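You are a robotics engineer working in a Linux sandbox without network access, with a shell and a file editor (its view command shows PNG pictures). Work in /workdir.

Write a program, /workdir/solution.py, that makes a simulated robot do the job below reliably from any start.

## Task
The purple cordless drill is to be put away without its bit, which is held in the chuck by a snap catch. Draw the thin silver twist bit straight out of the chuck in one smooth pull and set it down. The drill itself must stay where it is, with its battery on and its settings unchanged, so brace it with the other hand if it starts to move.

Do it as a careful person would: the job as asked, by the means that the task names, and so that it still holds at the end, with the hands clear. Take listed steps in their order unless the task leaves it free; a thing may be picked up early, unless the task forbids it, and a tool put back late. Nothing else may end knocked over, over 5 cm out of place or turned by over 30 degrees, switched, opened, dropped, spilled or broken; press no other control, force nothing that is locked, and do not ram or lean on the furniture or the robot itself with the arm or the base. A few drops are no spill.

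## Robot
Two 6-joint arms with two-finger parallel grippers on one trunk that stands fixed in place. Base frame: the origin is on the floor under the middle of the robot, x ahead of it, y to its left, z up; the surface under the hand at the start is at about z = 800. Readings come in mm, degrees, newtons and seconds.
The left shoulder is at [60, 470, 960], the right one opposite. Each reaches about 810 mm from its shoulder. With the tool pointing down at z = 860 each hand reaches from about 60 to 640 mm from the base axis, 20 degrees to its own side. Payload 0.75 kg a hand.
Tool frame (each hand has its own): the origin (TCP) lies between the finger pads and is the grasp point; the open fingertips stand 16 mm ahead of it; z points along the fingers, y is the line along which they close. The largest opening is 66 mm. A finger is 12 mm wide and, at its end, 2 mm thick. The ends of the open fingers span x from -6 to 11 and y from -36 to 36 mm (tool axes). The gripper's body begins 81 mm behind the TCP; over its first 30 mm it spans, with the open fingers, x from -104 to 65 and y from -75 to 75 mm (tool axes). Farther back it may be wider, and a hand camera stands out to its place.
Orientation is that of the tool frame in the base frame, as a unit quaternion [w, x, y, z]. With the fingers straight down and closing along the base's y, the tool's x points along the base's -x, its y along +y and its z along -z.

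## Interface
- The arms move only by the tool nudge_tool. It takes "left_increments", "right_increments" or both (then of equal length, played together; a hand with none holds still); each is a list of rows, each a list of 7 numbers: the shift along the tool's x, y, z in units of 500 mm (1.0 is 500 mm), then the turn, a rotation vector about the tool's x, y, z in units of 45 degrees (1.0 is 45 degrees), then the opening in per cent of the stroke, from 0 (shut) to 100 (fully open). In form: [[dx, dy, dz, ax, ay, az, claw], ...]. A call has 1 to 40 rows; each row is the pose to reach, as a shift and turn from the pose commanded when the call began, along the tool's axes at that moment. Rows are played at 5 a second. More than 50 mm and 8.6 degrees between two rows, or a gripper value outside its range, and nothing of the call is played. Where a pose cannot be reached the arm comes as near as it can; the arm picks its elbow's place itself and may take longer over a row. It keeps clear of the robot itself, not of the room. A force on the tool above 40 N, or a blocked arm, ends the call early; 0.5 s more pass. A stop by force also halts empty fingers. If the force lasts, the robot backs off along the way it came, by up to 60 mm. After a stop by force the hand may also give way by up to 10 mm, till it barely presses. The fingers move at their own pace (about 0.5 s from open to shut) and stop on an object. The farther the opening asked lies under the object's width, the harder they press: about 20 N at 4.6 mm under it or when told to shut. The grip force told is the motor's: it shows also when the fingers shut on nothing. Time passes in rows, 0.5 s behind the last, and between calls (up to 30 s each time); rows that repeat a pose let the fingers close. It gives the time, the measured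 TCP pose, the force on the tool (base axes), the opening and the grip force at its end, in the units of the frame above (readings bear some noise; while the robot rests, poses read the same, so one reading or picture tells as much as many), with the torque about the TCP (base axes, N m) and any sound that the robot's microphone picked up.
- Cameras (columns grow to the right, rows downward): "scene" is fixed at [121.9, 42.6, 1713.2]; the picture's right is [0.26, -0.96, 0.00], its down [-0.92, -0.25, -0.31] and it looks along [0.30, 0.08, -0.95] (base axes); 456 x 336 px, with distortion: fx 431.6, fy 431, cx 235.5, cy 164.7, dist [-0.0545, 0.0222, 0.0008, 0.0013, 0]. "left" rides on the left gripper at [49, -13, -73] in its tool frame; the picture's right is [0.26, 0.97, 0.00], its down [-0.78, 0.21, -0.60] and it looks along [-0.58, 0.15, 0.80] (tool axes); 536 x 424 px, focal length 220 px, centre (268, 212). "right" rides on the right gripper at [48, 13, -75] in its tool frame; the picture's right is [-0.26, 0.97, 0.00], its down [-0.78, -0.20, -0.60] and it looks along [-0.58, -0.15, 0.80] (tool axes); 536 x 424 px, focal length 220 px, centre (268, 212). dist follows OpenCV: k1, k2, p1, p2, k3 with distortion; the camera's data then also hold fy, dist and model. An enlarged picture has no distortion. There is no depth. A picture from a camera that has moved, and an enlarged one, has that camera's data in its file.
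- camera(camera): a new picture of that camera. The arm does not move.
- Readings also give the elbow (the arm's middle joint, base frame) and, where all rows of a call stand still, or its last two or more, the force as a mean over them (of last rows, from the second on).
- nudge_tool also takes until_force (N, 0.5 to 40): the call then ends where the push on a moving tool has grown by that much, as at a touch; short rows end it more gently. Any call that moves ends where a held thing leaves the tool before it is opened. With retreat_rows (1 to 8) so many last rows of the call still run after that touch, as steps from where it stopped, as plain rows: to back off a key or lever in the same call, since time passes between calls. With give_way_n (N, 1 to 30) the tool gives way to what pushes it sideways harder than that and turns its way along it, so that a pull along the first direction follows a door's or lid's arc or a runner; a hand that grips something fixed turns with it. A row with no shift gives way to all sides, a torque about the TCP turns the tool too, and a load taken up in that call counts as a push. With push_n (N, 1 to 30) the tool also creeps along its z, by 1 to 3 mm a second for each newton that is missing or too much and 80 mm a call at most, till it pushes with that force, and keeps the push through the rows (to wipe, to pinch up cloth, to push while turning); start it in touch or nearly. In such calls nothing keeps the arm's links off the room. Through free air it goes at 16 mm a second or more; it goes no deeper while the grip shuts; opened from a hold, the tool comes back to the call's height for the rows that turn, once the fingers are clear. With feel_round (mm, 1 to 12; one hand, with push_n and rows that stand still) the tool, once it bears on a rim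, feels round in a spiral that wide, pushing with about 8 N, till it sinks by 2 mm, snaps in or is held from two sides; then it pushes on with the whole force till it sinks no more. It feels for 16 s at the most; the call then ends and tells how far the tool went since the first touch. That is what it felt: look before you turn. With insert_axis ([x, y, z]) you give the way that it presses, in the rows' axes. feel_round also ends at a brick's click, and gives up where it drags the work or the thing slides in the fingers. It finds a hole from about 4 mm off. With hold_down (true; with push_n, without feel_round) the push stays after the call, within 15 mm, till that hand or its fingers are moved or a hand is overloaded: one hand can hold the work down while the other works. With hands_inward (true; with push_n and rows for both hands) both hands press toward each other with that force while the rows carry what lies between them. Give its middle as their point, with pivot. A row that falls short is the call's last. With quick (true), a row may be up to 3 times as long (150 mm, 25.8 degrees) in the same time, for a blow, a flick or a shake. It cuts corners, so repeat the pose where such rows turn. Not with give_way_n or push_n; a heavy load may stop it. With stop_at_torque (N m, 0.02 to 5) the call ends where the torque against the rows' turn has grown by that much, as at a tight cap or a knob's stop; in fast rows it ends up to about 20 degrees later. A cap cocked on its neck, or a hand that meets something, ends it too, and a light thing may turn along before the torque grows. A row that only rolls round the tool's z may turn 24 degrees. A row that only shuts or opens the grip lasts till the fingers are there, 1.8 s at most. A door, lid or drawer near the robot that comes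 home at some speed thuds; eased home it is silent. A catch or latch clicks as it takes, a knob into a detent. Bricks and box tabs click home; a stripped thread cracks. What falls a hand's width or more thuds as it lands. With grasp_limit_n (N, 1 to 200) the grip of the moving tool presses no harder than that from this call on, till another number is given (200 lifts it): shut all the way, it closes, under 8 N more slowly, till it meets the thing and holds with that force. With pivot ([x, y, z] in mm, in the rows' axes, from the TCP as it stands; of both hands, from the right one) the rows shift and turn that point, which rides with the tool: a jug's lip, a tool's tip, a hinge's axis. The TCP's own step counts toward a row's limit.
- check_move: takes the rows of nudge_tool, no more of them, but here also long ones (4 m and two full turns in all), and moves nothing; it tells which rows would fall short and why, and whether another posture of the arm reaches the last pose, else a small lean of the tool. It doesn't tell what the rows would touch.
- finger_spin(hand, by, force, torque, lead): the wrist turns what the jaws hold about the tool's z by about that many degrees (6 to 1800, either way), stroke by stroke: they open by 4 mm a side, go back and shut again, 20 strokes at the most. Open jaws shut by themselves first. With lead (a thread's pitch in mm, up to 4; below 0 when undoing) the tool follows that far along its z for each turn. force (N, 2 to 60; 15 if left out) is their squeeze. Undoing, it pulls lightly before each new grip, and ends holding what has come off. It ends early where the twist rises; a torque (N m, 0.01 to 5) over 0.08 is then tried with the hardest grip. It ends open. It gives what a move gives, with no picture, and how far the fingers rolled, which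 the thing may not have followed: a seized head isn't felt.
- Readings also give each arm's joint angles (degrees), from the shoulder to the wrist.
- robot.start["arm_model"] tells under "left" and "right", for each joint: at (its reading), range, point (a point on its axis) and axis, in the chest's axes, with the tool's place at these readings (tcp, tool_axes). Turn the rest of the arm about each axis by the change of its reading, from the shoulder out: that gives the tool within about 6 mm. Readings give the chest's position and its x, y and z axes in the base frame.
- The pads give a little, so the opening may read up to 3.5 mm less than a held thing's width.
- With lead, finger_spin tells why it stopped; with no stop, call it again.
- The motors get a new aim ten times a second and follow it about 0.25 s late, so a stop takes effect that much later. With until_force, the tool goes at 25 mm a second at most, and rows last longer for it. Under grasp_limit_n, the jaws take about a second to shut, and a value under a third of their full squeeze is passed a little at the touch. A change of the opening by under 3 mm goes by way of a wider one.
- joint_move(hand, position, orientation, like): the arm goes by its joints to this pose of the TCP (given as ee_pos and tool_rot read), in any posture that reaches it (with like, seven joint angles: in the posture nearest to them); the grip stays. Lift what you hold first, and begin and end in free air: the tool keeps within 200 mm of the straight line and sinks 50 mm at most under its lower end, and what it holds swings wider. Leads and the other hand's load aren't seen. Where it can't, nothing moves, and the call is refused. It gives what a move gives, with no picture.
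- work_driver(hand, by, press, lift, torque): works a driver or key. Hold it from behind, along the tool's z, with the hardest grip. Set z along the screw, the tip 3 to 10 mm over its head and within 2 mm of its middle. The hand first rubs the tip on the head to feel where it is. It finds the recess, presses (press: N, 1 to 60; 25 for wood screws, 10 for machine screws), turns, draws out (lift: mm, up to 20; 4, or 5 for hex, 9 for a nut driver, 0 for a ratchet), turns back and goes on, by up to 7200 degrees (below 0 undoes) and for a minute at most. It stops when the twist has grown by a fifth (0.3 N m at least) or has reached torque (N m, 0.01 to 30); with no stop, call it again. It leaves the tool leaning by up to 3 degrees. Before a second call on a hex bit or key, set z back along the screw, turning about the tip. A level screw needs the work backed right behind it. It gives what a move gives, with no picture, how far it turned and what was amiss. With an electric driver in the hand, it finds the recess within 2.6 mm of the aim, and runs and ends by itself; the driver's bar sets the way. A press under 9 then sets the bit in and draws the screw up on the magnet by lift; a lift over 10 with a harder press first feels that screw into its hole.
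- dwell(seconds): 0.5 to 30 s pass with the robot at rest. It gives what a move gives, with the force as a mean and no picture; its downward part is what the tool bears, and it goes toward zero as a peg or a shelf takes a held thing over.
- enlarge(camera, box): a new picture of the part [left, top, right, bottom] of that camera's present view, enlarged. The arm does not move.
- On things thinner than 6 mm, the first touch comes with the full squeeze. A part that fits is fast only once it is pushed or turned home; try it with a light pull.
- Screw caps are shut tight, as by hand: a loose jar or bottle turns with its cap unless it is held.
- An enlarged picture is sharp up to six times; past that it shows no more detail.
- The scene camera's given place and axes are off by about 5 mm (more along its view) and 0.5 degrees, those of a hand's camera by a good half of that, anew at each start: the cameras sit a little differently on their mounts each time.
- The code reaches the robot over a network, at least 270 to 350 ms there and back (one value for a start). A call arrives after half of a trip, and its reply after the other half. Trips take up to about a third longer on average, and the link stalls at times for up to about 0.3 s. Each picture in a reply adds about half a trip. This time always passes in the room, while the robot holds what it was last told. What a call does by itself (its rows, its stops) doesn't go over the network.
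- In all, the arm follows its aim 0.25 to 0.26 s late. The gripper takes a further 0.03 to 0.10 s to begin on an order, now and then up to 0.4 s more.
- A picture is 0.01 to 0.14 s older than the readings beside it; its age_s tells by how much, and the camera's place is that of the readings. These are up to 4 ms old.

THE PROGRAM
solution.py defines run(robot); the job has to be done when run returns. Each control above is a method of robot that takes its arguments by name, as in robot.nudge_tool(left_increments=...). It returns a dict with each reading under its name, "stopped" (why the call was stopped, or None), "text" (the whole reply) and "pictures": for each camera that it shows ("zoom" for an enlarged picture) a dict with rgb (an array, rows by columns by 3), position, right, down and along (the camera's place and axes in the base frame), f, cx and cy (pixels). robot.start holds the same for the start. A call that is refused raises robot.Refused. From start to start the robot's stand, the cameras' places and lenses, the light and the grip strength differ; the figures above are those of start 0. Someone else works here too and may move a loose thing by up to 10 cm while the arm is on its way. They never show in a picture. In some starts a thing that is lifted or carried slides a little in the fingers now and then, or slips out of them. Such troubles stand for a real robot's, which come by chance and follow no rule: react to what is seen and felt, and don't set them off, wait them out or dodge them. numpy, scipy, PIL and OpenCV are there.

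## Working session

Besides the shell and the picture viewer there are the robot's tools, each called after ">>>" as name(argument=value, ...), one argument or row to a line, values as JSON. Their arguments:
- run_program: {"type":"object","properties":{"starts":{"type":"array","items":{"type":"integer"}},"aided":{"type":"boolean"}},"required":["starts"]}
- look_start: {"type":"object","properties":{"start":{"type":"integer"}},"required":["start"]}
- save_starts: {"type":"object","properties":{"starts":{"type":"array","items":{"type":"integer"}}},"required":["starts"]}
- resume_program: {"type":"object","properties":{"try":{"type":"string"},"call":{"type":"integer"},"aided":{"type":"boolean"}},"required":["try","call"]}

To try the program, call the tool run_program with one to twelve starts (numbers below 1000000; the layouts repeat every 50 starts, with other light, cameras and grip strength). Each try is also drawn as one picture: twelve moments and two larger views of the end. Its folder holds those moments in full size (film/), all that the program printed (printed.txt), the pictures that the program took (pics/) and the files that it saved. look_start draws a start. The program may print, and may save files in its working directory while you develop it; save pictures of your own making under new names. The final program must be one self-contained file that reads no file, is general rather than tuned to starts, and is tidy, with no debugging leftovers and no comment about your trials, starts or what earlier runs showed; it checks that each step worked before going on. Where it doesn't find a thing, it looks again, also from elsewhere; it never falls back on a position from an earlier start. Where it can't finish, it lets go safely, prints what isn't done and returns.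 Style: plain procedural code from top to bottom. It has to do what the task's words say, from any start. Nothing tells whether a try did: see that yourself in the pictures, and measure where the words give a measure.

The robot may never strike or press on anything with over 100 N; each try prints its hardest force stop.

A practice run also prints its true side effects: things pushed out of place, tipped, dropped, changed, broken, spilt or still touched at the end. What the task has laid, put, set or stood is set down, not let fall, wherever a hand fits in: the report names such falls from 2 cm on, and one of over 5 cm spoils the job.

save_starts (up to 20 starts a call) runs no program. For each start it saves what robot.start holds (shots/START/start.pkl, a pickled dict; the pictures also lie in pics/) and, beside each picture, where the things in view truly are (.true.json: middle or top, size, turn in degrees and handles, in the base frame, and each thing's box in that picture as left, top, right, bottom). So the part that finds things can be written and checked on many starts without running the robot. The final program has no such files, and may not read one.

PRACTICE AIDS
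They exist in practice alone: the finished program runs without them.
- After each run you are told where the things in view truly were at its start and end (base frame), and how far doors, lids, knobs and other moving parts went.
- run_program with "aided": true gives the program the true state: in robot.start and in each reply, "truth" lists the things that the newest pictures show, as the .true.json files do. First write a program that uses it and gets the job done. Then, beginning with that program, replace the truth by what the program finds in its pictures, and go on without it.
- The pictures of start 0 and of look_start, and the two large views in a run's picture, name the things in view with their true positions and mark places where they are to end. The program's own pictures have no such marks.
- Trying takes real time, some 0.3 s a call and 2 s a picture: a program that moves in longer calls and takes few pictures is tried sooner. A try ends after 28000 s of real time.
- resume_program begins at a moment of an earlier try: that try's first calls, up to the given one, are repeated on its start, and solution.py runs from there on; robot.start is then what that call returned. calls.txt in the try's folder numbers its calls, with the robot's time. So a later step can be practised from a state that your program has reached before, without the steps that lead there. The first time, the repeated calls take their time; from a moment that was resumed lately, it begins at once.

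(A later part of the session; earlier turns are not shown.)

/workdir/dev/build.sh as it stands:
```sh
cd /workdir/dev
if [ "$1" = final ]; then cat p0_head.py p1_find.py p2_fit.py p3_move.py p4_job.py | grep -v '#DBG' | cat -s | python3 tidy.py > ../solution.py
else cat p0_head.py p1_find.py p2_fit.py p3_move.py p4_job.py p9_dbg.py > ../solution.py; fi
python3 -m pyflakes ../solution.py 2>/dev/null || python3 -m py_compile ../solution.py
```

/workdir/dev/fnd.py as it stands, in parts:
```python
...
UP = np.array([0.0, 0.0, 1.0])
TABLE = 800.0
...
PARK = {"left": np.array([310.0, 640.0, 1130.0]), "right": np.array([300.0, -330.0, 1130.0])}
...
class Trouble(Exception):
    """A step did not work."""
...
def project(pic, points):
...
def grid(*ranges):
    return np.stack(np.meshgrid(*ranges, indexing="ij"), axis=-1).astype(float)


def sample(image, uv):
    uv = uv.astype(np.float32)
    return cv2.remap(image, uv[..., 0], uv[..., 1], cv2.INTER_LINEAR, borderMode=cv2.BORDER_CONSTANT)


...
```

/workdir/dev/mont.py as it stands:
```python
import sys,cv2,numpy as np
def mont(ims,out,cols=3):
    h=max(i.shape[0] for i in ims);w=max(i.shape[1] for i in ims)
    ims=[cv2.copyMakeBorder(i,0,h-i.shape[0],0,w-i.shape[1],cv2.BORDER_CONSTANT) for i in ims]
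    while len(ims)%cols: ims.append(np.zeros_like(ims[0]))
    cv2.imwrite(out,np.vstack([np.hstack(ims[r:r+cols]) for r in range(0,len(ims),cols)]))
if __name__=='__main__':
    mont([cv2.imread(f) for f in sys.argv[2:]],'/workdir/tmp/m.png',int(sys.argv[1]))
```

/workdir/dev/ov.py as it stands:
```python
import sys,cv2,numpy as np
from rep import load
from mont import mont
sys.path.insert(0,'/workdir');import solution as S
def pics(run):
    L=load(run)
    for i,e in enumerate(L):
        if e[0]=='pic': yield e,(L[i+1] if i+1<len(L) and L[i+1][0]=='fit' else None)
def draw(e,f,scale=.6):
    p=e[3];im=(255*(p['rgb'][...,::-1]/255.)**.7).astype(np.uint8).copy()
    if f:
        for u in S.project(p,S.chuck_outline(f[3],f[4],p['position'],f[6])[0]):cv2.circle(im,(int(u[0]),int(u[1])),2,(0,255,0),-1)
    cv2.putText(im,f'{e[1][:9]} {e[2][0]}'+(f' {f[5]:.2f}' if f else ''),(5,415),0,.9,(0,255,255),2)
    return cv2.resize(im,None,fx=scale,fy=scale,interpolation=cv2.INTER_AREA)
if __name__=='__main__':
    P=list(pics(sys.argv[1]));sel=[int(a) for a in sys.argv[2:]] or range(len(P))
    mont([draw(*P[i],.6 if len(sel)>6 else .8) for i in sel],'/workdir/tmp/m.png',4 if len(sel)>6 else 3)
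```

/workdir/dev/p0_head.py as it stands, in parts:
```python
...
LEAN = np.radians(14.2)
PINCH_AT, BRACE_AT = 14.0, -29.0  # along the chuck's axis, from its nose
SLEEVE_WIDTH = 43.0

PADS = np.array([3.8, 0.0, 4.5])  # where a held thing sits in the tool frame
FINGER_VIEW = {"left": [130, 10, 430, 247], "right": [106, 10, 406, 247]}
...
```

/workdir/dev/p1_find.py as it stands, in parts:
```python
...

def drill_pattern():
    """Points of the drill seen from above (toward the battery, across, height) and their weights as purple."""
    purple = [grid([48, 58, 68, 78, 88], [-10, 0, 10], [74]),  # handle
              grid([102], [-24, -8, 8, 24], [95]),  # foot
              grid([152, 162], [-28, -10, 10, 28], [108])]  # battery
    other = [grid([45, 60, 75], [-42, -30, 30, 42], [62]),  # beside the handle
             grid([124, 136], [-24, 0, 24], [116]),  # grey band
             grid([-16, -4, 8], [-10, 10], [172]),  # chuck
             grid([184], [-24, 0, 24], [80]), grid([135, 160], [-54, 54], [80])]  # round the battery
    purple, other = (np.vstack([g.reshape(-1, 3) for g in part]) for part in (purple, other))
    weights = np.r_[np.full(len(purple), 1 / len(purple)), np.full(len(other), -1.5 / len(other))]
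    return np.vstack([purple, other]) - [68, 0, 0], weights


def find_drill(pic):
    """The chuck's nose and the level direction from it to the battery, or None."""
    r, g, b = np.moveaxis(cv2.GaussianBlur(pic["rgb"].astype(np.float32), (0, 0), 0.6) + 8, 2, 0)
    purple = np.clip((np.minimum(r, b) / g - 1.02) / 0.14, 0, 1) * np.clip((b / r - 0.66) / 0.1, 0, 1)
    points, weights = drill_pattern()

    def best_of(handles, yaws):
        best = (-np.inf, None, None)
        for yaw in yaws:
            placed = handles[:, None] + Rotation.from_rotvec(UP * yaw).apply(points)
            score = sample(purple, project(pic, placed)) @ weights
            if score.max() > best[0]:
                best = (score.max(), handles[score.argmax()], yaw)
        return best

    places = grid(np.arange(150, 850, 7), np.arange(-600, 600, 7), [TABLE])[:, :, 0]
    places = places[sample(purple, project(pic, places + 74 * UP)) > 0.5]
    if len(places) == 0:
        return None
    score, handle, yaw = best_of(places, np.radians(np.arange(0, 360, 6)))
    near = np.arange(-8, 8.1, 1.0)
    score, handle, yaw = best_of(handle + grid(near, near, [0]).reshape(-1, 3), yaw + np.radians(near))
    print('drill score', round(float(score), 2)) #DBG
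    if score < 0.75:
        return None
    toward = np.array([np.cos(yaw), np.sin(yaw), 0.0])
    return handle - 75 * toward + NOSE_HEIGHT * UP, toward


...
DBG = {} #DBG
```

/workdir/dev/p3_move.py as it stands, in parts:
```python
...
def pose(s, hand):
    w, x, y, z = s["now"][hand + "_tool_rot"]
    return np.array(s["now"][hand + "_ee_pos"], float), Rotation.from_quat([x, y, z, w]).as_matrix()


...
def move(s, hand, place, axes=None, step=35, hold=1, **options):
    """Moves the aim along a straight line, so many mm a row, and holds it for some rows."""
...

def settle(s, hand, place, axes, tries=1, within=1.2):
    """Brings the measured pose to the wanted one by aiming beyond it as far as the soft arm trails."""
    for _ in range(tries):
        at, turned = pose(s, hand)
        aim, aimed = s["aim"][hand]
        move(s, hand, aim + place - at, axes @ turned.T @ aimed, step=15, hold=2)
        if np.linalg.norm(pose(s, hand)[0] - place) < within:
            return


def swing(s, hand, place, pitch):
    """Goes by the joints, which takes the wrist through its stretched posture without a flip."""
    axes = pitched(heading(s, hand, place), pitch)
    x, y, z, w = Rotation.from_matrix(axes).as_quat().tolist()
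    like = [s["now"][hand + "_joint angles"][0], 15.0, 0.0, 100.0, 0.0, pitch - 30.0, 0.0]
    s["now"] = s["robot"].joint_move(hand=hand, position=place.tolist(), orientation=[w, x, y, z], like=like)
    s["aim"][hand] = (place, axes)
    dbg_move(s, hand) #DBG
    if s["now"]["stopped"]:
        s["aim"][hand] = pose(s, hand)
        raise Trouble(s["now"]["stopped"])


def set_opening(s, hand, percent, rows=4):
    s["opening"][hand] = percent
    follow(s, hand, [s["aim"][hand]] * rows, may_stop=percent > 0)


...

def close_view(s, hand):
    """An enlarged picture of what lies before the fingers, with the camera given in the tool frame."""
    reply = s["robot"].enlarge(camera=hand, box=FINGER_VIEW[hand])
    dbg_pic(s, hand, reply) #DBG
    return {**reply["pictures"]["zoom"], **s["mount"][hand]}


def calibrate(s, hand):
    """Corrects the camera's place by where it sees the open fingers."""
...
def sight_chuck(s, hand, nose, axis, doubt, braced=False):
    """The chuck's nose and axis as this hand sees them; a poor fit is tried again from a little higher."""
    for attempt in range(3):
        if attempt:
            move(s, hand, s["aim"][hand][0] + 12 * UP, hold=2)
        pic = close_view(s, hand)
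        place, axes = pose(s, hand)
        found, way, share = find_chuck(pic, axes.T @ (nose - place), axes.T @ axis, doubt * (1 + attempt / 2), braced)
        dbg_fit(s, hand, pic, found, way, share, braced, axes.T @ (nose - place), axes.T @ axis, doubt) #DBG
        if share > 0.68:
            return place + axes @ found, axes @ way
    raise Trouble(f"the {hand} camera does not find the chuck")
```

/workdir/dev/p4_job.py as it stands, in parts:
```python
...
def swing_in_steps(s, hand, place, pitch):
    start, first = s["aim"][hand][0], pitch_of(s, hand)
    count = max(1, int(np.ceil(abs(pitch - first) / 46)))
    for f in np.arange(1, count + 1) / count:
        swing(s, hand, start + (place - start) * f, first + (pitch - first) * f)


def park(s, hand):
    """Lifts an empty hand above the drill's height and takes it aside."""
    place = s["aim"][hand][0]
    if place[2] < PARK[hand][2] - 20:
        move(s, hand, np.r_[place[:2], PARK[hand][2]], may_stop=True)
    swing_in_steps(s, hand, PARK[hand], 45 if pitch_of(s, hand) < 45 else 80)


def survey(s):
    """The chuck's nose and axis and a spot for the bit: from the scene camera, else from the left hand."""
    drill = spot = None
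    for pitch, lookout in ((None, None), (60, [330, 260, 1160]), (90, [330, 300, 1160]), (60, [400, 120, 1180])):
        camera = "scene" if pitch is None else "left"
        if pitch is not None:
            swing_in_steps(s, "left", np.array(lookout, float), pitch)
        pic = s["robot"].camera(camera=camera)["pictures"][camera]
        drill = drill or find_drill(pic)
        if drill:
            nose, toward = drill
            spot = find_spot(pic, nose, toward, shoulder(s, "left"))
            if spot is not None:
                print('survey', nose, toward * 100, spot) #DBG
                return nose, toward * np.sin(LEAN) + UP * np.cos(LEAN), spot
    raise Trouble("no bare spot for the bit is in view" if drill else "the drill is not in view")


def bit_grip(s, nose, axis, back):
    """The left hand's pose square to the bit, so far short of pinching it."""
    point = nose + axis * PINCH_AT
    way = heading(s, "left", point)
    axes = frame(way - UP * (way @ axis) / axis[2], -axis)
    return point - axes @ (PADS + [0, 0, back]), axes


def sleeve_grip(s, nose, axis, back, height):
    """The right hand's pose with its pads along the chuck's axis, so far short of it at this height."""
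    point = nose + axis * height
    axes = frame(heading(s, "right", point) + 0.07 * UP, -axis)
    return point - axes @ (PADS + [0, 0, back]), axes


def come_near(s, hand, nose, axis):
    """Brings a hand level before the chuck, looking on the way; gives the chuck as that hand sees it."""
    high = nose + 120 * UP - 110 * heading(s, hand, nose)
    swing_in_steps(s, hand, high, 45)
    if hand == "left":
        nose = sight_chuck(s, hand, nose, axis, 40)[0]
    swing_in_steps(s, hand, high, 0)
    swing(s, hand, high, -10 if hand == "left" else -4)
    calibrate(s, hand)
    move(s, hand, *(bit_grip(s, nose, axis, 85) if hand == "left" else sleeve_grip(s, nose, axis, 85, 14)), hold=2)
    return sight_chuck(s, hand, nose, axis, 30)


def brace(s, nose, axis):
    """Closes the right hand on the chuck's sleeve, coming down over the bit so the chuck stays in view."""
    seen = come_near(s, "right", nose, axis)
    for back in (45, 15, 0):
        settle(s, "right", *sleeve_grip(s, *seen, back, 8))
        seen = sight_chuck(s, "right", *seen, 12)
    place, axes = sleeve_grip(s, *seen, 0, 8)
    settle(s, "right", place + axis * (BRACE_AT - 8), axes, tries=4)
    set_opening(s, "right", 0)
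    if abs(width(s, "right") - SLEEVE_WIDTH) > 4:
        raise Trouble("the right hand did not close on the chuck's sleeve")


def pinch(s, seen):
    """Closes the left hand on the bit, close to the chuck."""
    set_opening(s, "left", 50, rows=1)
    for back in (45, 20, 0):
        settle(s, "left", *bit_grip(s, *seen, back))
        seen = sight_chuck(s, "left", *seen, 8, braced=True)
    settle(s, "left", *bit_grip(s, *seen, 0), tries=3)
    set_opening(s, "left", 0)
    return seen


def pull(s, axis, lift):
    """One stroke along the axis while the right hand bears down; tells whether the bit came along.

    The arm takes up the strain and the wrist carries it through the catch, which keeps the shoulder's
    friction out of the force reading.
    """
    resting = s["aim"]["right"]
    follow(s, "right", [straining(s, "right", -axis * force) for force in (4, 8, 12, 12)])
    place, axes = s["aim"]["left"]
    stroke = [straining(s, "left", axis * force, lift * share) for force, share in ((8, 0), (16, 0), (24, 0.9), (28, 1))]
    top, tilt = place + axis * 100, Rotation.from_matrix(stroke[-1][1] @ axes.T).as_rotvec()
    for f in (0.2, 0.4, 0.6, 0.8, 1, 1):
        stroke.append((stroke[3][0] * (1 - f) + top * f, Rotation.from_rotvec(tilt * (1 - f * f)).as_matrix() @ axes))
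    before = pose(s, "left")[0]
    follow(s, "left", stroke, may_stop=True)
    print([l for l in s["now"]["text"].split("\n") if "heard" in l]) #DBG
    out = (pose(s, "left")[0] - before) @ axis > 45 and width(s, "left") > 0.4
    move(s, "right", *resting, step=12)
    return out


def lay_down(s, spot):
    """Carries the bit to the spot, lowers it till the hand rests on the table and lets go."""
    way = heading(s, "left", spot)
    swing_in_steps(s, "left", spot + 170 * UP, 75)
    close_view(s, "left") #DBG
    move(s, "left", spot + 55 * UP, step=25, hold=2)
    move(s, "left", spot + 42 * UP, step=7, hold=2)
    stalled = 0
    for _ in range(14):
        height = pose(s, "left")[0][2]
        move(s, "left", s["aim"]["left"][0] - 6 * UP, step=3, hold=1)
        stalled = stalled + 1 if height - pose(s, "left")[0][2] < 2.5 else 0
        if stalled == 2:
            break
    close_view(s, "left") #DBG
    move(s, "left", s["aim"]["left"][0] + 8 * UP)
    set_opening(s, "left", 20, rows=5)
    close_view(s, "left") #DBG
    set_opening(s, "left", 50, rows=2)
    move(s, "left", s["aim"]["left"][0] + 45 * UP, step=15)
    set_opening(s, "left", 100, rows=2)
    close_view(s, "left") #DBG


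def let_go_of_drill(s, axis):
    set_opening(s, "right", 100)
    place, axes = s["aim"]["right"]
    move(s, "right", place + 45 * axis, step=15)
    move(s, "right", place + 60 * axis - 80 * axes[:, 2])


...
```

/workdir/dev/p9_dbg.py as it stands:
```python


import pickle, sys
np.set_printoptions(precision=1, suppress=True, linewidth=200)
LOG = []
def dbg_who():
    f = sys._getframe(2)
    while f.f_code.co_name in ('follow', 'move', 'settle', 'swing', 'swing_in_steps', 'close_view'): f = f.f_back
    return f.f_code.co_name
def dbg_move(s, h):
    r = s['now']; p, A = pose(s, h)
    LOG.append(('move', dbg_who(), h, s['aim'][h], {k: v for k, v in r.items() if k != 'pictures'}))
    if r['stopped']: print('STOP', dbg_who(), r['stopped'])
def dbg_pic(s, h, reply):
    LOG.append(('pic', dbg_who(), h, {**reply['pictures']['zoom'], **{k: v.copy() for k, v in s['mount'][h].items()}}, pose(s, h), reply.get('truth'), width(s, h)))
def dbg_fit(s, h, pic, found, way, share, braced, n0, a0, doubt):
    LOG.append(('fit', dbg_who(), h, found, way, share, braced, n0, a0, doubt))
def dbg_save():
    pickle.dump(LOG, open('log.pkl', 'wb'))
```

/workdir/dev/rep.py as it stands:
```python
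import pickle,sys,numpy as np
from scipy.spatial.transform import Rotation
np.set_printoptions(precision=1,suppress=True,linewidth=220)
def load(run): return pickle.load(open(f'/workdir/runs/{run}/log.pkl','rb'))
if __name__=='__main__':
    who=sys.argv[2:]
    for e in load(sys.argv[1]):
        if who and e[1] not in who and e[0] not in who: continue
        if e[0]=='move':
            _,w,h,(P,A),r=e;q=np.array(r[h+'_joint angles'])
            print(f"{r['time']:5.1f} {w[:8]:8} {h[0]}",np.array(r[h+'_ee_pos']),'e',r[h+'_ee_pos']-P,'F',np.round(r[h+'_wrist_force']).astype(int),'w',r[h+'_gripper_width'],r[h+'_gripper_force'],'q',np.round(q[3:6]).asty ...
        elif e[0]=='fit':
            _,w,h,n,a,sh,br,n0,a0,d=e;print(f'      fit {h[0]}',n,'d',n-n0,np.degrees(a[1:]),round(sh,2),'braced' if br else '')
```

View /workdir/tmp/m.png

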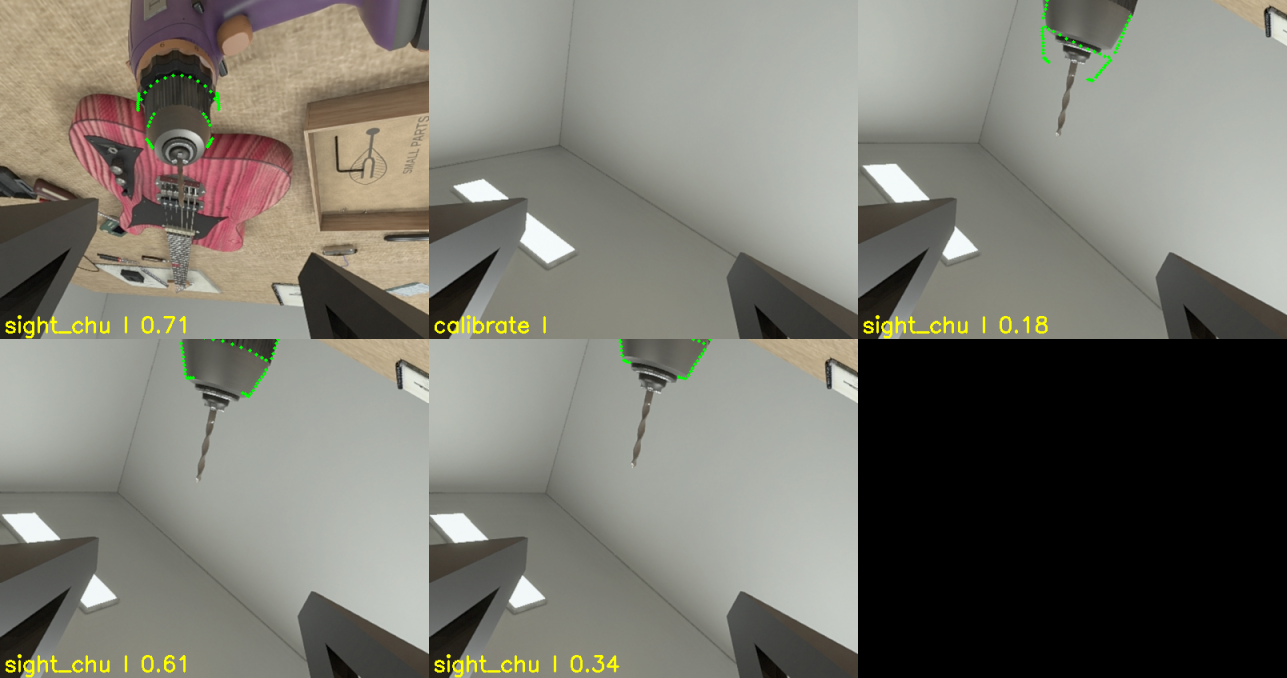

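```bash
cd /workdir/dev; python3 - <<'EOF'
import re
t=open('p1_find.py').read()
t=t.replace('''def drill_pattern():''','''def purple_of(pic):
    r, g, b = np.moveaxis(cv2.GaussianBlur(pic["rgb"].astype(np.float32), (0, 0), 0.6) + 8, 2, 0)
    return np.clip((np.minimum(r, b) / g - 1.02) / 0.14, 0, 1) * np.clip((b / r - 0.66) / 0.1, 0, 1)


def drill_shifted(before, after, nose):
    """Whether purple shows near the drill where it did not before; an arm in the way hides some but adds none."""
    old = cv2.dilate((purple_of(before) > 0.3).astype(np.float32), np.ones((5, 5)))
    new = cv2.erode((purple_of(after) > 0.8) * (1 - old), np.ones((2, 2)))
    span = np.arange(-300, 301, 4)
    area = sample(new, project(after, grid(nose[0] + span, nose[1] + span, [TABLE + 80])[:, :, 0])).sum() * 16
    print('new purple', round(float(area))) #DBG
    return area > 200


def drill_pattern():''')
i=t.index('    r, g, b',t.index('def find_drill'));j=t.index('    points, weights = drill_pattern()')
t=t[:i]+'    purple = purple_of(pic)\n'+t[j:]
open('p1_find.py','w').write(t)
t=open('p3_move.py').read()
t=t.replace("a poor fit is tried again from a little higher","a poor fit is tried again from farther back")
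t=t.replace('''            move(s, hand, s["aim"][hand][0] + 12 * UP, hold=2)
''','''            aim, aimed = s["aim"][hand]
            move(s, hand, aim - 15 * aimed[:, 2], hold=2)
''')
t=t.replace('''def close_view(''','''def picture(s, camera):
    return s["robot"].camera(camera=camera)["pictures"][camera]


def close_view(''')
open('p3_move.py','w').write(t)
t=open('p4_job.py').read()
t=t.replace('''    if place[2] < PARK[hand][2] - 20:
        move(s, hand, np.r_[place[:2], PARK[hand][2]], may_stop=True)''','''    if place[2] < 1070:
        move(s, hand, np.r_[place[:2], 1100], may_stop=True)''')
t=t.replace('''    drill = spot = None
    for pitch, lookout in ((None, None), (60, [330, 260, 1160]), (90, [330, 300, 1160]), (60, [400, 120, 1180])):
        camera = "scene" if pitch is None else "left"
        if pitch is not None:
            swing_in_steps(s, "left", np.array(lookout, float), pitch)
        pic = s["robot"].camera(camera=camera)["pictures"][camera]
''','''    pic = s["scene"] = picture(s, "scene")
    drill = None
    for pitch, lookout in ((None, None), (60, [330, 260, 1160]), (90, [330, 300, 1160]), (60, [400, 120, 1180])):
        if lookout:
            swing_in_steps(s, "left", np.array(lookout, float), pitch)
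            pic = picture(s, "left")
''')
t=t.replace('''    swing_in_steps(s, hand, high, 45)
    if hand == "left":
        nose = sight_chuck(s, hand, nose, axis, 40)[0]
    swing_in_steps(s, hand, high, 0)
    swing(s, hand, high, -10 if hand == "left" else -4)
    calibrate(s, hand)
    move(s, hand, *(bit_grip(s, nose, axis, 85) if hand == "left" else sleeve_grip(s, nose, axis, 85, 14)), hold=2)
''','''    swing_in_steps(s, hand, high, 40)
    swing(s, hand, high, -4)
    calibrate(s, hand)
    if drill_shifted(s["scene"], picture(s, "scene"), nose):
        raise Trouble("the drill has been moved")
    move(s, hand, *(bit_grip(s, nose, axis, 85) if hand == "left" else sleeve_grip(s, nose, axis, 85, 8)), hold=2)
''')
open('p4_job.py','w').write(t)
EOF
sh build.sh
```

```text
(no output)
```

>>> run_program(
  starts=[4],
)

```text
start 4: the program ran to its end; ended at 77 s after 55 calls; force stops 1, the hardest at 52 N; side effects: chuck is still touched; drill bit is still touched; picture: runs/020_start4/film.png
truly, at the start (base frame, mm): drill chuck middle [465.0, 140.0, 963.0], turned to -0.0 degrees (shut 0.0, open 360.0); twist bit middle [466.0, 150.0, 1001.0], turned -92.0 degrees; drill gear switch middle [464.0, 87.0, 898.0], slid to 0.0 (shut 0.0, open 10.0); drill clutch ring middle [465.0, 133.0, 933.0], turned to 300.0 degrees (shut 0.0, open 300.0); drill trigger middle [466.0, 171.0, 897.0], slid to -0.0 (shut 0.0, open 8.0); drill direction switch middle [470.0, 150.0, 887.0], slid to -4.0 (shut -4.0, open 4.0); cordless drill middle [465.0, 173.0, 862.0], turned -92.0 degrees; battery latch middle [508.0, 285.0, 889.0], turned to -0.0 degrees (shut 0.0, open 10.0); drill battery middle [470.0, 289.0, 859.0], turned -92.0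 degrees; guitar tone knob middle [620.0, -83.0, 853.0], turned to 150.0 degrees (shut 0.0, open 300.0); guitar volume knob middle [648.0, -99.0, 853.0], turned to 0.0 degrees (shut 0.0, open 300.0)
truly, at the end (base frame, mm): drill chuck middle [465.0, 139.0, 963.0], turned to 0.2 degrees (shut 0.0, open 360.0); twist bit middle [336.0, 375.0, 813.0], turned -103.0 degrees; drill clutch ring middle [465.0, 132.0, 933.0], turned to 300.0 degrees (shut 0.0, open 300.0); drill trigger middle [466.0, 170.0, 897.0], slid to -0.0 (shut 0.0, open 8.0); cordless drill middle [465.0, 172.0, 862.0], turned -92.0 degrees; drill battery middle [470.0, 289.0, 859.0], turned -92.0 degrees; battery latch middle [508.0, 284.0, 889.0], turned to -0.0 degrees (shut 0.0, open 10.0); guitar tone knob middle [620.0, -83.0, 853.0], turned to 150.0 degrees (shut 0.0, open 300.0); guitar volume knob middle [648.0, -99.0, 853.0], turned to 0.0 degrees (shut 0.0, open 300.0); hex key middle [731.0, 229.0, 806.0], turned -90.0 degrees; ash test board middle [640.0, 520.0, 821.0], turned 0.0 degrees; pickup selector switch middle [678.0, -113.0, 858.0], turned to -28.0 degrees (shut -28.0, open 28.0); parts tray middle [772.0, 274.0, 820.0], turned -93.0 degrees; sanding block middle [580.0, 660.0, 815.0], turned -10.0 degrees; electric guitar middle [1016.0, -198.0, 829.0], turned -30.0 degrees
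truly, parts that move: drill chuck turns from 0 (shut) to 360 (open) degrees: -0 at the start, -0 to 0.4 on the way, 0.2 at the end; drill gear switch slides from 0 (shut) to 10 (open) mm: 0 at the start, 0 to 0 on the way, 0 at the end; drill clutch ring turns from 0 (shut) to 300 (open) degrees: 300 at the start, 300 to 300 on the way, 300 at the end; drill trigger slides from 0 (shut) to 8 (open) mm: -0 at the start, -0 to -0 on the way, -0 at the end; drill direction switch slides from -4 (shut) to 4 (open) mm: -4 at the start, -4 to -4 on the way, -4 at the end; battery latch turns from 0 (shut) to 10 (open) degrees: -0 at the start, -0 to -0 on the way, -0 at the end; guitar tone knob turns from 0 (shut) to 300 (open) degrees: 150 at the start, 150 to 150 on the way, 150 at the end; guitar volume knob turns from 0 (shut) to 300 (open) degrees: 0 at the start, 0 to 0 on the way, 0 at the end
drill score 0.93
survey [474.3 151.  992. ] [ -1.7 100.    0. ] [342.3 371.  800. ]
left fingers [ 1.5  0.9 -3.8] 0.92
new purple 0
right fingers [ 0.2 -2.6 -1.8] 0.81
new purple 0
['heard: pop']
out True
STOP lay_down stopped in row 2 (left hand): the force on the tool passed its limit at 52 N (the readings are from after the stop); the commanded pose is now the measured one
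Not done: stopped in row 2 (left hand): the force on the tool passed its limit at 52 N (the readings are from after the stop); the commanded pose is now the measured one
```

```bash
cd /workdir/dev; python3 rep.py 020_start4; python3 ov.py 020_start4
```

```text
  2.5 park     l [ 313.8  641.1 1121.9] e [ 3.8  1.1 -8.1] F [13  7  9] w 66.2 0.0 q [94  0 92] 
  4.7 park     r [ 302.3 -327.9 1124.2] e [ 2.3  2.1 -5.8] F [9 6 9] w 65.9 0.0 q [98  0 93] 
  7.7 come_nea l [ 391.2  217.2 1098.6] e [  4.1  -0.9 -13.4] F [12 -8  5] w 66.2 0.0 q [113   0  36] 
 10.1 come_nea l [ 390.2  216.5 1103.2] e [ 3.1 -1.6 -8.8] F [ 7 -6  1] w 66.2 0.0 q [141   0 -37] 
 13.2 come_nea l [405.2 209.4 995.6] e [1.3 0.5 0.2] F [-1  0  8] w 66.2 0.1 q [146  -1 -75] 
      fit l [ 12.3 -21.2  76.9] d [ -5.2 -20.  -11.9] [ 1.6 -1.9] 1.0 
 15.4 run      l [389.6 202.7 998.8] e [ 2.7  1.4 -1.2] F [ 5 -3  5] w 66.2 0.0 q [147   0 -79] 
      fit l [16.4 -3.1 84.1] d [ 0.2 -0.7 -0.3] [-0.1 -0.4] 0.98 
 17.9 come_nea r [ 392.1   48.7 1107.5] e [ -0.6  -2.4 -11.5] F [-10 -17  -7] w 65.9 0.1 q [63  0 47] 
 20.4 come_nea r [ 396.1   57.5 1090.2] e [  3.4   6.4 -28.8] F [10 18 -2] w 65.9 0.0 q [ 97  -1 -28] 
 23.5 come_nea r [404.4  67.9 994.5] e [ 1.1 -2.6 -9.7] F [-4 -6  6] w 65.9 0.1 q [ 98   0 -43] 
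      fit r [ 13.  -21.3  97.2] d [ 13.7 -22.3   7.5] [-2.2 14.4] 1.0 
 26.2 brace    r [446.9  99.2 995. ] e [ -0.4  -2.  -11.6] F [ -9 -14   3] w 65.9 0.1 q [ 84   0 -38] 
      fit r [ 8.9  0.4 47.8] d [-1.3  2.2  0.1] [-0.3 15.6] 1.0 
 28.6 brace    r [463.3 123.1 999.8] e [ -0.4  -3.4 -11.9] F [-12 -18   3] w 65.9 0.0 q [ 73   1 -32] 
      fit r [11.2  1.4 18.6] d [ 0.1  0.6 -0. ] [ 0.1 15. ] 0.89 
 30.8 brace    r [470.  137.5 999.6] e [ -1.7  -3.1 -13.2] F [-12 -19   2] w 65.9 0.1 q [ 68   0 -30] 
      fit r [10.  -0.8  3.1] d [-0.4  0.5  0.2] [-0.4 15.1] 0.82 
 33.2 brace    r [471.7 133.4 970.9] e [-1.1  1.8 -7.8] F [1 6 5] w 65.9 0.1 q [ 69  -1 -34] 
 34.6 brace    r [471.  128.1 956.8] e [ -1.2   1.4 -16.4] F [4 6 2] w 65.9 0.2 q [ 71  -1 -34] 
 36.1 brace    r [471.4 127.8 957.1] e [ -0.8   0.7 -24.7] F [ 0  1 -1] w 65.9 0.1 q [ 71  -1 -35] 
 37.5 brace    r [471.3 127.7 958.3] e [ -0.6  -0.1 -31.9] F [-2 -1 -2] w 65.9 0.0 q [ 70  -1 -35] 
 39.3 set_open r [471.5 127.7 958.6] e [ -0.4  -0.1 -31.6] F [-2 -4  0] w 43.7 31.6 q [ 70   0 -35] 
 40.5 set_open l [388.3 202.7 997.5] e [ 1.4  1.4 -2.5] F [1 2 5] w 33.3 0.0 q [147   0 -79] 
 42.4 pinch    l [ 409.8  181.6 1006.3] e [-3.   3.4 -2.8] F [-7  9  5] w 33.3 0.0 q [141   0 -75] 
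      fit l [19.   1.8 54.1] d [ 0.9  0.7 -0.1] [-0.  0.] 0.85 braced
 44.5 pinch    l [ 433.2  162.8 1008.8] e [-3.3  1.9 -4.4] F [-12   6   4] w 33.3 0.0 q [134  -1 -72] 
      fit l [15.8  2.5 27.6] d [-0.1  1.4  3.5] [0.3 0.3] 1.0 braced
 46.7 pinch    l [ 452.2  150.1 1014.3] e [-3.4  1.3 -4.9] F [-10   8   4] w 33.3 0.1 q [130   0 -68] 
      fit l [18.3  1.   3.8] d [ 1.1  0.7 -0.5] [-0. -0.] 1.0 braced
 48.6 pinch    l [ 453.5  150.9 1013.5] e [-2.2  1.1 -4.8] F [-6  7  5] w 33.3 0.1 q [130   0 -68] 
 50.1 pinch    l [ 453.7  150.9 1013.5] e [-0.8  0.9 -4.8] F [-3  4  4] w 33.3 0.2 q [130   0 -68] 
 51.5 pinch    l [ 452.4  149.6 1014.7] e [-0.7 -0.7 -3.6] F [-3 -1  6] w 33.3 0.0 q [130   0 -68] 
 53.3 set_open l [ 452.8  150.4 1014.7] e [-0.3  0.1 -3.6] F [0 0 3] w 1.0 31.6 q [130   0 -68] 
 55.5 pull     r [471.5 127.4 958.6] e [-3.8  6.5  6.7] F [ 7 14  8] w 43.7 31.6 q [ 71  -1 -35] 
 58.3 pull     l [ 456.1  171.2 1094.3] e [  3.4  -3.6 -20.9] F [ 6 -6 -8] w 1.1 32.6 q [128  -5 -50] 
 60.1 pull     r [472.  126.6 958.4] e [  0.1  -1.2 -31.8] F [1 1 0] w 43.7 31.9 q [ 71   0 -35] 
 62.8 lay_down l [ 399.3  270.4 1032.9] e [ 1.8 -2.5 -9.7] F [12 -9 -1] w 1.1 31.7 q [134  -2   9] 
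 64.7 lay_down l [338.5 371.1 965.7] e [-3.8  0.1 -4.3] F [-11   3  -5] w 1.1 31.9 q [128   0  55] 
 67.5 lay_down l [343.9 370.2 858.2] e [ 1.6 -0.8  3.2] F [2 2 8] w 1.1 31.8 q [139   0  30] 
 69.1 lay_down l [343.4 370.2 843.5] e [ 1.1 -0.8  1.5] F [1 0 8] w 1.1 31.8 q [140   0  26] 
 70.5 lay_down l [342.7 370.3 838.4] e [ 0.4 -0.7  2.4] F [1 1 7] w 1.1 32.0 q [141   0  25] 
 71.9 lay_down l [342.9 370.2 831.5] e [ 0.6 -0.8  1.5] F [ 2 -1  8] w 1.1 32.1 q [141   0  24] 
 73.4 lay_down l [342.1 370.4 825.6] e [-0.2 -0.6  1.6] F [ 1 -2  8] w 1.1 32.0 q [142   0  22] 
 74.8 lay_down l [342.8 370.2 819.2] e [ 0.5 -0.8  1.2] F [ 2 -2 10] w 1.1 32.2 q [142   0  21] 
 76.2 lay_down l [343.2 370.5 818.8] e [ 0.9 -0.5  6.8] F [-8  1 38] w 1.1 31.8 q [142   0  20] 
 77.3 lay_down l [343.  370.3 819.2] e [ 0.7 -0.7 13.2] F [-5  2  3] w 1.1 32.0 q [142   0  20] stopped in row 2 (left hand): the force on the tool passed its limit at 52 N (the readings are from after the stop); the commanded pose is now the measured one
```

View /workdir/tmp/m.png

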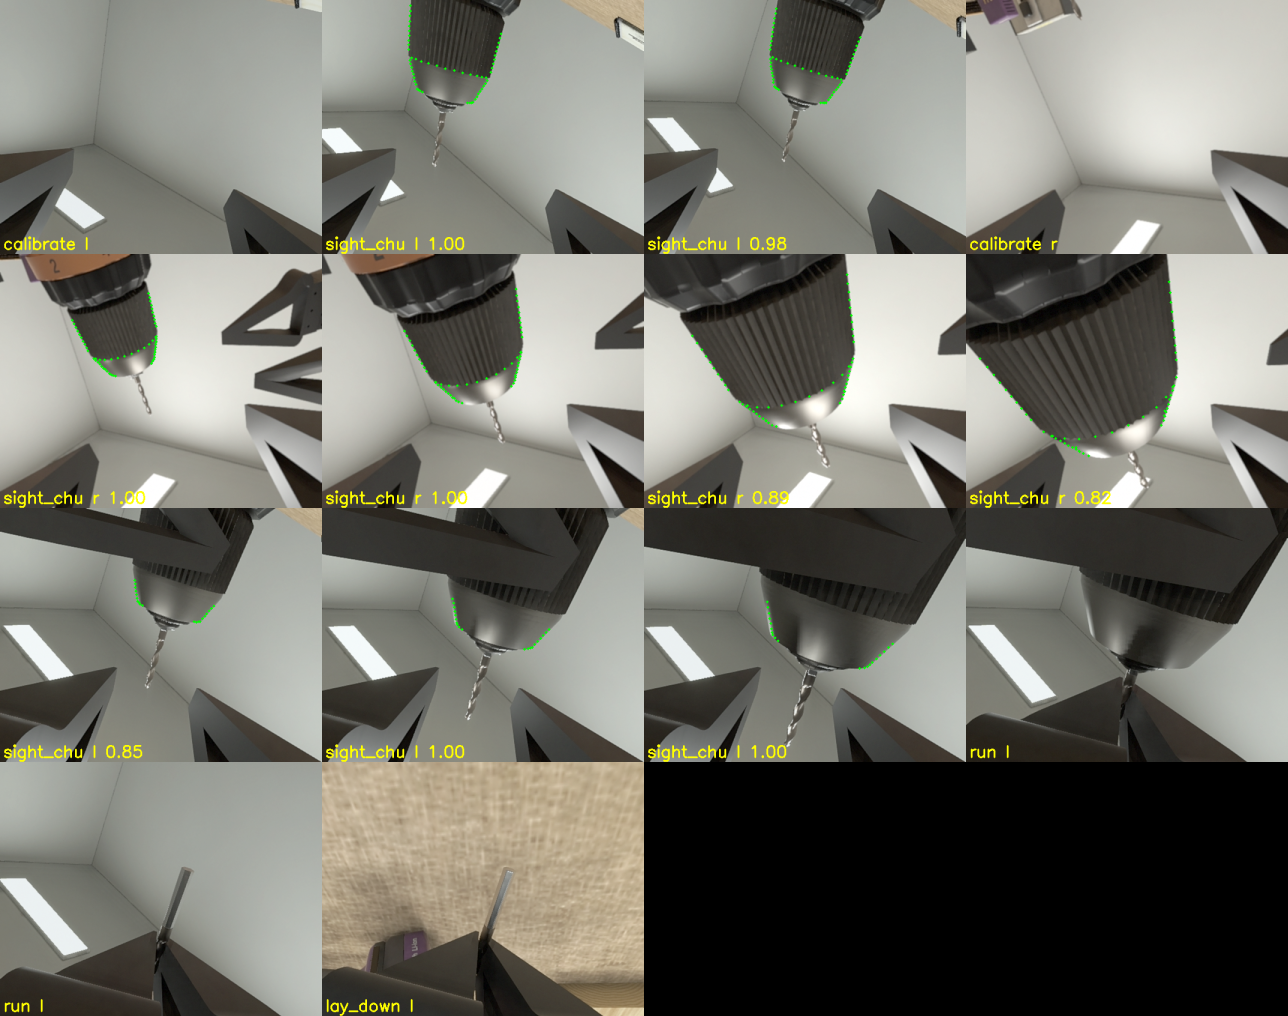

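```bash
cd /workdir/dev; python3 - <<'EOF'
t=open('p0_head.py').read()
t=t.replace("14.0, -29.0","14.0, -28.0").replace("[3.8, 0.0, 4.5]","[3.8, 0.0, 6.0]")
open('p0_head.py','w').write(t)
t=open('p3_move.py').read()
i=t.index('def settle');j=t.index('def swing')
t=t[:i]+'''def settle(s, hand, place, axes, corrections=0):
    """Brings the measured pose to the wanted one by aiming beyond it as far as the soft arm trails.

    The shoulder sticks and then slips, so errors in height are corrected by half and small ones not at all.
    """
    for k in range(corrections + 1):
        at, turned = pose(s, hand)
        error = place - at
        if k > 0:
            error[2] *= 0.5 if abs(error[2]) > 3 else 0
            if np.linalg.norm(error) < 1.2:
                return
        aim, aimed = s["aim"][hand]
        move(s, hand, aim + error, axes @ turned.T @ aimed, step=12, hold=3)


'''+t[j:]
t=t.replace('''    aim, aimed = s["aim"][hand]
    return aim + bent_place - place, bent_turn @ turn.T @ aimed''','''    at, turned = pose(s, hand)
    return at + bent_place - place, bent_turn @ turn.T @ turned''')
open('p3_move.py','w').write(t)
t=open('p4_job.py').read()
t=t.replace("axes, tries=4)","axes, corrections=3)").replace("tries=3)","corrections=2)")
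t=t.replace("for force in (4, 8, 12, 12)","for force in (0, 4, 8, 10, 10)").replace("((8, 0), (16, 0), (24, 0.9), (28, 1))","((11, 0), (20, 0), (27, 0.9), (31, 1))")
i=t.index('def lay_down');j=t.index('def let_go_of_drill')
t=t[:i]+'''def lay_down(s, spot):
    """Carries the bit to the spot, lowers it till the fingertips touch the table and lets go."""
    swing_in_steps(s, "left", spot + 170 * UP, 75)
    close_view(s, "left") #DBG
    move(s, "left", spot + 55 * UP, step=25)
    move(s, "left", spot + 38 * UP, step=6)
    touched = np.inf
    for _ in range(6):
        move(s, "left", s["aim"]["left"][0] - 36 * UP, step=1.0, may_stop=True, until_force=6)
        height = pose(s, "left")[0][2]
        if s["now"]["stopped"] and (height < TABLE + 23 or abs(height - touched) < 2):
            break
        touched = height
    close_view(s, "left") #DBG
    set_opening(s, "left", 20, rows=5)
    close_view(s, "left") #DBG
    set_opening(s, "left", 50, rows=2)
    move(s, "left", s["aim"]["left"][0] + 45 * UP, step=15)
    set_opening(s, "left", 100, rows=2)
    close_view(s, "left") #DBG


'''+t[j:]
open('p4_job.py','w').write(t)
EOF
sh build.sh
```

```text
(no output)
```

>>> run_program(
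  starts=[3,0,2],
  aided=true,
)

```text
start 3: the program ran to its end; ended at 56 s after 41 calls; force stops 0; side effects: chuck is still touched; picture: runs/021_start3/film.png
truly, at the start (base frame, mm): drill chuck middle [516.0, 90.0, 963.0], turned to -0.0 degrees (shut 0.0, open 360.0); twist bit middle [516.0, 100.0, 1001.0], turned -92.0 degrees; drill clutch ring middle [515.0, 83.0, 933.0], turned to 300.0 degrees (shut 0.0, open 300.0); drill gear switch middle [514.0, 37.0, 898.0], slid to 0.0 (shut 0.0, open 10.0); drill trigger middle [516.0, 121.0, 897.0], slid to -0.0 (shut 0.0, open 8.0); drill direction switch middle [520.0, 100.0, 887.0], slid to -4.0 (shut -4.0, open 4.0); cordless drill middle [515.0, 123.0, 862.0], turned -92.0 degrees; drill battery middle [520.0, 239.0, 859.0], turned -92.0 degrees; battery latch middle [558.0, 234.0, 889.0], turned to -0.0 degrees (shut 0.0, open 10.0)
truly, at the end (base frame, mm): drill chuck middle [515.0, 90.0, 963.0], turned to 0.9 degrees (shut 0.0, open 360.0); twist bit middle [515.0, 99.0, 1001.0], turned -91.0 degrees; drill clutch ring middle [515.0, 82.0, 933.0], turned to 300.0 degrees (shut 0.0, open 300.0); drill trigger middle [516.0, 121.0, 897.0], slid to -0.0 (shut 0.0, open 8.0); drill direction switch middle [519.0, 100.0, 887.0], slid to -4.0 (shut -4.0, open 4.0); drill gear switch middle [514.0, 36.0, 898.0], slid to 0.0 (shut 0.0, open 10.0); cordless drill middle [515.0, 123.0, 862.0], turned -92.0 degrees; battery latch middle [558.0, 234.0, 889.0], turned to -0.0 degrees (shut 0.0, open 10.0); drill battery middle [519.0, 239.0, 859.0], turned -92.0 degrees; guitar tone knob middle [670.0, -133.0, 853.0], turned to 150.0 degrees (shut 0.0, open 300.0);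 guitar volume knob middle [698.0, -149.0, 853.0], turned to 0.0 degrees (shut 0.0, open 300.0); hex key middle [781.0, 179.0, 806.0], turned -90.0 degrees; pickup selector switch middle [727.0, -163.0, 858.0], turned to -28.0 degrees (shut -28.0, open 28.0); parts tray middle [822.0, 224.0, 820.0], turned -93.0 degrees; ash test board middle [690.0, 470.0, 821.0], turned 0.0 degrees; electric guitar middle [1066.0, -248.0, 829.0], turned -30.0 degrees
truly, parts that move: drill chuck turns from 0 (shut) to 360 (open) degrees: -0 at the start, -0 to 0.9 on the way, 0.9 at the end; drill clutch ring turns from 0 (shut) to 300 (open) degrees: 300 at the start, 300 to 300 on the way, 300 at the end; drill gear switch slides from 0 (shut) to 10 (open) mm: 0 at the start, 0 to 0 on the way, 0 at the end; drill trigger slides from 0 (shut) to 8 (open) mm: -0 at the start, -0 to -0 on the way, -0 at the end; drill direction switch slides from -4 (shut) to 4 (open) mm: -4 at the start, -4 to -4 on the way, -4 at the end; battery latch turns from 0 (shut) to 10 (open) degrees: -0 at the start, -0 to -0 on the way, -0 at the end; guitar tone knob turns from 0 (shut) to 300 (open) degrees: 150 at the start, 150 to 150 on the way, 150 at the end; guitar volume knob turns from 0 (shut) to 300 (open) degrees: 0 at the start, 0 to 0 on the way, 0 at the end
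drill score 0.96
survey [512.7  89.  992. ] [  1.7 100.    0. ] [384.7 305.  800. ]
left fingers [-3.5 -1.9  0.1] 0.92
new purple 0
right fingers [-2.   0.1 -3.5] 0.79
new purple 0
Not done: the left camera does not find the chuck

start 0: the program ran to its end; ended at 101 s after 64 calls; force stops 0; side effects: none; picture: runs/021_start0/film.png
truly, at the start (base frame, mm): drill chuck middle [416.0, 90.0, 963.0], turned to -0.0 degrees (shut 0.0, open 360.0); drill clutch ring middle [415.0, 83.0, 933.0], turned to 300.0 degrees (shut 0.0, open 300.0); drill trigger middle [416.0, 121.0, 897.0], slid to -0.0 (shut 0.0, open 8.0); drill gear switch middle [414.0, 37.0, 898.0], slid to 0.0 (shut 0.0, open 10.0); cordless drill middle [415.0, 123.0, 862.0], turned -92.0 degrees; drill battery middle [420.0, 239.0, 859.0], turned -92.0 degrees; guitar tone knob middle [570.0, -133.0, 853.0], turned to 150.0 degrees (shut 0.0, open 300.0); guitar volume knob middle [598.0, -149.0, 853.0], turned to 0.0 degrees (shut 0.0, open 300.0)
truly, at the end (base frame, mm): drill chuck middle [415.0, 90.0, 963.0], turned to 1.2 degrees (shut 0.0, open 360.0); sanding block middle [530.0, 610.0, 815.0], turned -10.0 degrees; guitar tone knob middle [570.0, -133.0, 853.0], turned to 150.0 degrees (shut 0.0, open 300.0); yellow felt pad middle [620.0, 690.0, 823.0], turned -90.0 degrees; guitar volume knob middle [598.0, -149.0, 853.0], turned to 0.0 degrees (shut 0.0, open 300.0); drill gear switch middle [414.0, 36.0, 898.0], slid to 0.0 (shut 0.0, open 10.0); ash test board middle [590.0, 470.0, 821.0], turned 0.0 degrees
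truly, parts that move: drill chuck turns from 0 (shut) to 360 (open) degrees: -0 at the start, -0 to 1.2 on the way, 1.2 at the end; drill clutch ring turns from 0 (shut) to 300 (open) degrees: 300 at the start, 300 to 300 on the way, 300 at the end; drill trigger slides from 0 (shut) to 8 (open) mm: -0 at the start, -0 to -0 on the way, -0 at the end; drill gear switch slides from 0 (shut) to 10 (open) mm: 0 at the start, 0 to 0 on the way, 0 at the end; guitar tone knob turns from 0 (shut) to 300 (open) degrees: 150 at the start, 150 to 150 on the way, 150 at the end; guitar volume knob turns from 0 (shut) to 300 (open) degrees: 0 at the start, 0 to 0 on the way, 0 at the end
drill score 1.0
survey [408.8 104.2 992. ] [ 7.  99.8  0. ] [328.8 376.2 800. ]
left fingers [ 0.1  0.7 10.6] 1.0
new purple 0
right fingers [ 1.8 -0.5 -3.6] 0.75
right fingers [ 1.9 -0.5 -3.7] 0.77
new purple 0
[]
out False
STOP lay_down stopped in row 24 (left hand): the force on the tool changed by as much as was asked; the commanded pose now lies on the row's line, as far along as the tool got

start 2: the program ran to its end; ended at 63 s after 44 calls; force stops 1, the hardest at 40 N; side effects: chuck is still touched; drill bit is still touched; picture: runs/021_start2/film.png
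truly, at the start (base frame, mm): drill chuck middle [465.0, 40.0, 963.0], turned to -0.0 degrees (shut 0.0, open 360.0); twist bit middle [466.0, 50.0, 1001.0], turned -92.0 degrees; drill clutch ring middle [465.0, 33.0, 933.0], turned to 300.0 degrees (shut 0.0, open 300.0); drill trigger middle [466.0, 71.0, 897.0], slid to -0.0 (shut 0.0, open 8.0); drill gear switch middle [464.0, -13.0, 898.0], slid to 0.0 (shut 0.0, open 10.0); cordless drill middle [465.0, 73.0, 862.0], turned -92.0 degrees; drill battery middle [470.0, 189.0, 859.0], turned -92.0 degrees; guitar tone knob middle [620.0, -183.0, 853.0], turned to 150.0 degrees (shut 0.0, open 300.0); guitar volume knob middle [648.0, -199.0, 853.0], turned to 0.0 degrees (shut 0.0, open 300.0); pickup selector switch middle [678.0, -213.0, 858.0], turned to -28.0 degrees (shut -28.0, open 28.0)
truly, at the end (base frame, mm): drill chuck middle [465.0, 41.0, 964.0], turned to -0.3 degrees (shut 0.0, open 360.0); twist bit middle [465.0, 50.0, 1001.0], turned -92.0 degrees; drill clutch ring middle [465.0, 33.0, 933.0], turned to 300.0 degrees (shut 0.0, open 300.0); drill trigger middle [466.0, 71.0, 897.0], slid to -0.0 (shut 0.0, open 8.0); drill gear switch middle [463.0, -13.0, 899.0], slid to 0.0 (shut 0.0, open 10.0); cordless drill middle [465.0, 73.0, 863.0], turned -92.0 degrees; drill battery middle [470.0, 190.0, 859.0], turned -92.0 degrees; guitar tone knob middle [620.0, -183.0, 853.0], turned to 150.0 degrees (shut 0.0, open 300.0); guitar volume knob middle [648.0, -199.0, 853.0], turned to 0.0 degrees (shut 0.0, open 300.0); hex key middle [731.0, 129.0, 806.0], turned -90.0 degrees; pickup selector switch middle [678.0, -213.0, 858.0], turned to -28.0 degrees (shut -28.0, open 28.0); parts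 tray middle [772.0, 174.0, 820.0], turned -93.0 degrees; electric guitar middle [1016.0, -298.0, 829.0], turned -30.0 degrees
truly, parts that move: drill chuck turns from 0 (shut) to 360 (open) degrees: -0 at the start, -0.4 to 0.7 on the way, -0.3 at the end; drill clutch ring turns from 0 (shut) to 300 (open) degrees: 300 at the start, 300 to 300 on the way, 300 at the end; drill trigger slides from 0 (shut) to 8 (open) mm: -0 at the start, -0 to -0 on the way, -0 at the end; drill gear switch slides from 0 (shut) to 10 (open) mm: 0 at the start, 0 to 0 on the way, 0 at the end; guitar tone knob turns from 0 (shut) to 300 (open) degrees: 150 at the start, 150 to 150 on the way, 150 at the end; guitar volume knob turns from 0 (shut) to 300 (open) degrees: 0 at the start, 0 to 0 on the way, 0 at the end; pickup selector switch turns from -28 (shut) to 28 (open) degrees: -28 at the start, -28 to -28 on the way, -28 at the end
drill score 0.98
survey [476.  45. 992.] [  0. 100.   0.] [448. 337. 800.]
left fingers [-1.  -2.6 -0.6] 0.98
new purple 0
right fingers [2.6 0.8 1.2] 0.9
new purple 0
STOP pull stopped in row 8 (left hand): the force on the tool passed its limit at 40 N (the readings are from after the stop); the commanded pose is now the measured one
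[]
out False
Not done: it found no way there; nothing moved
```

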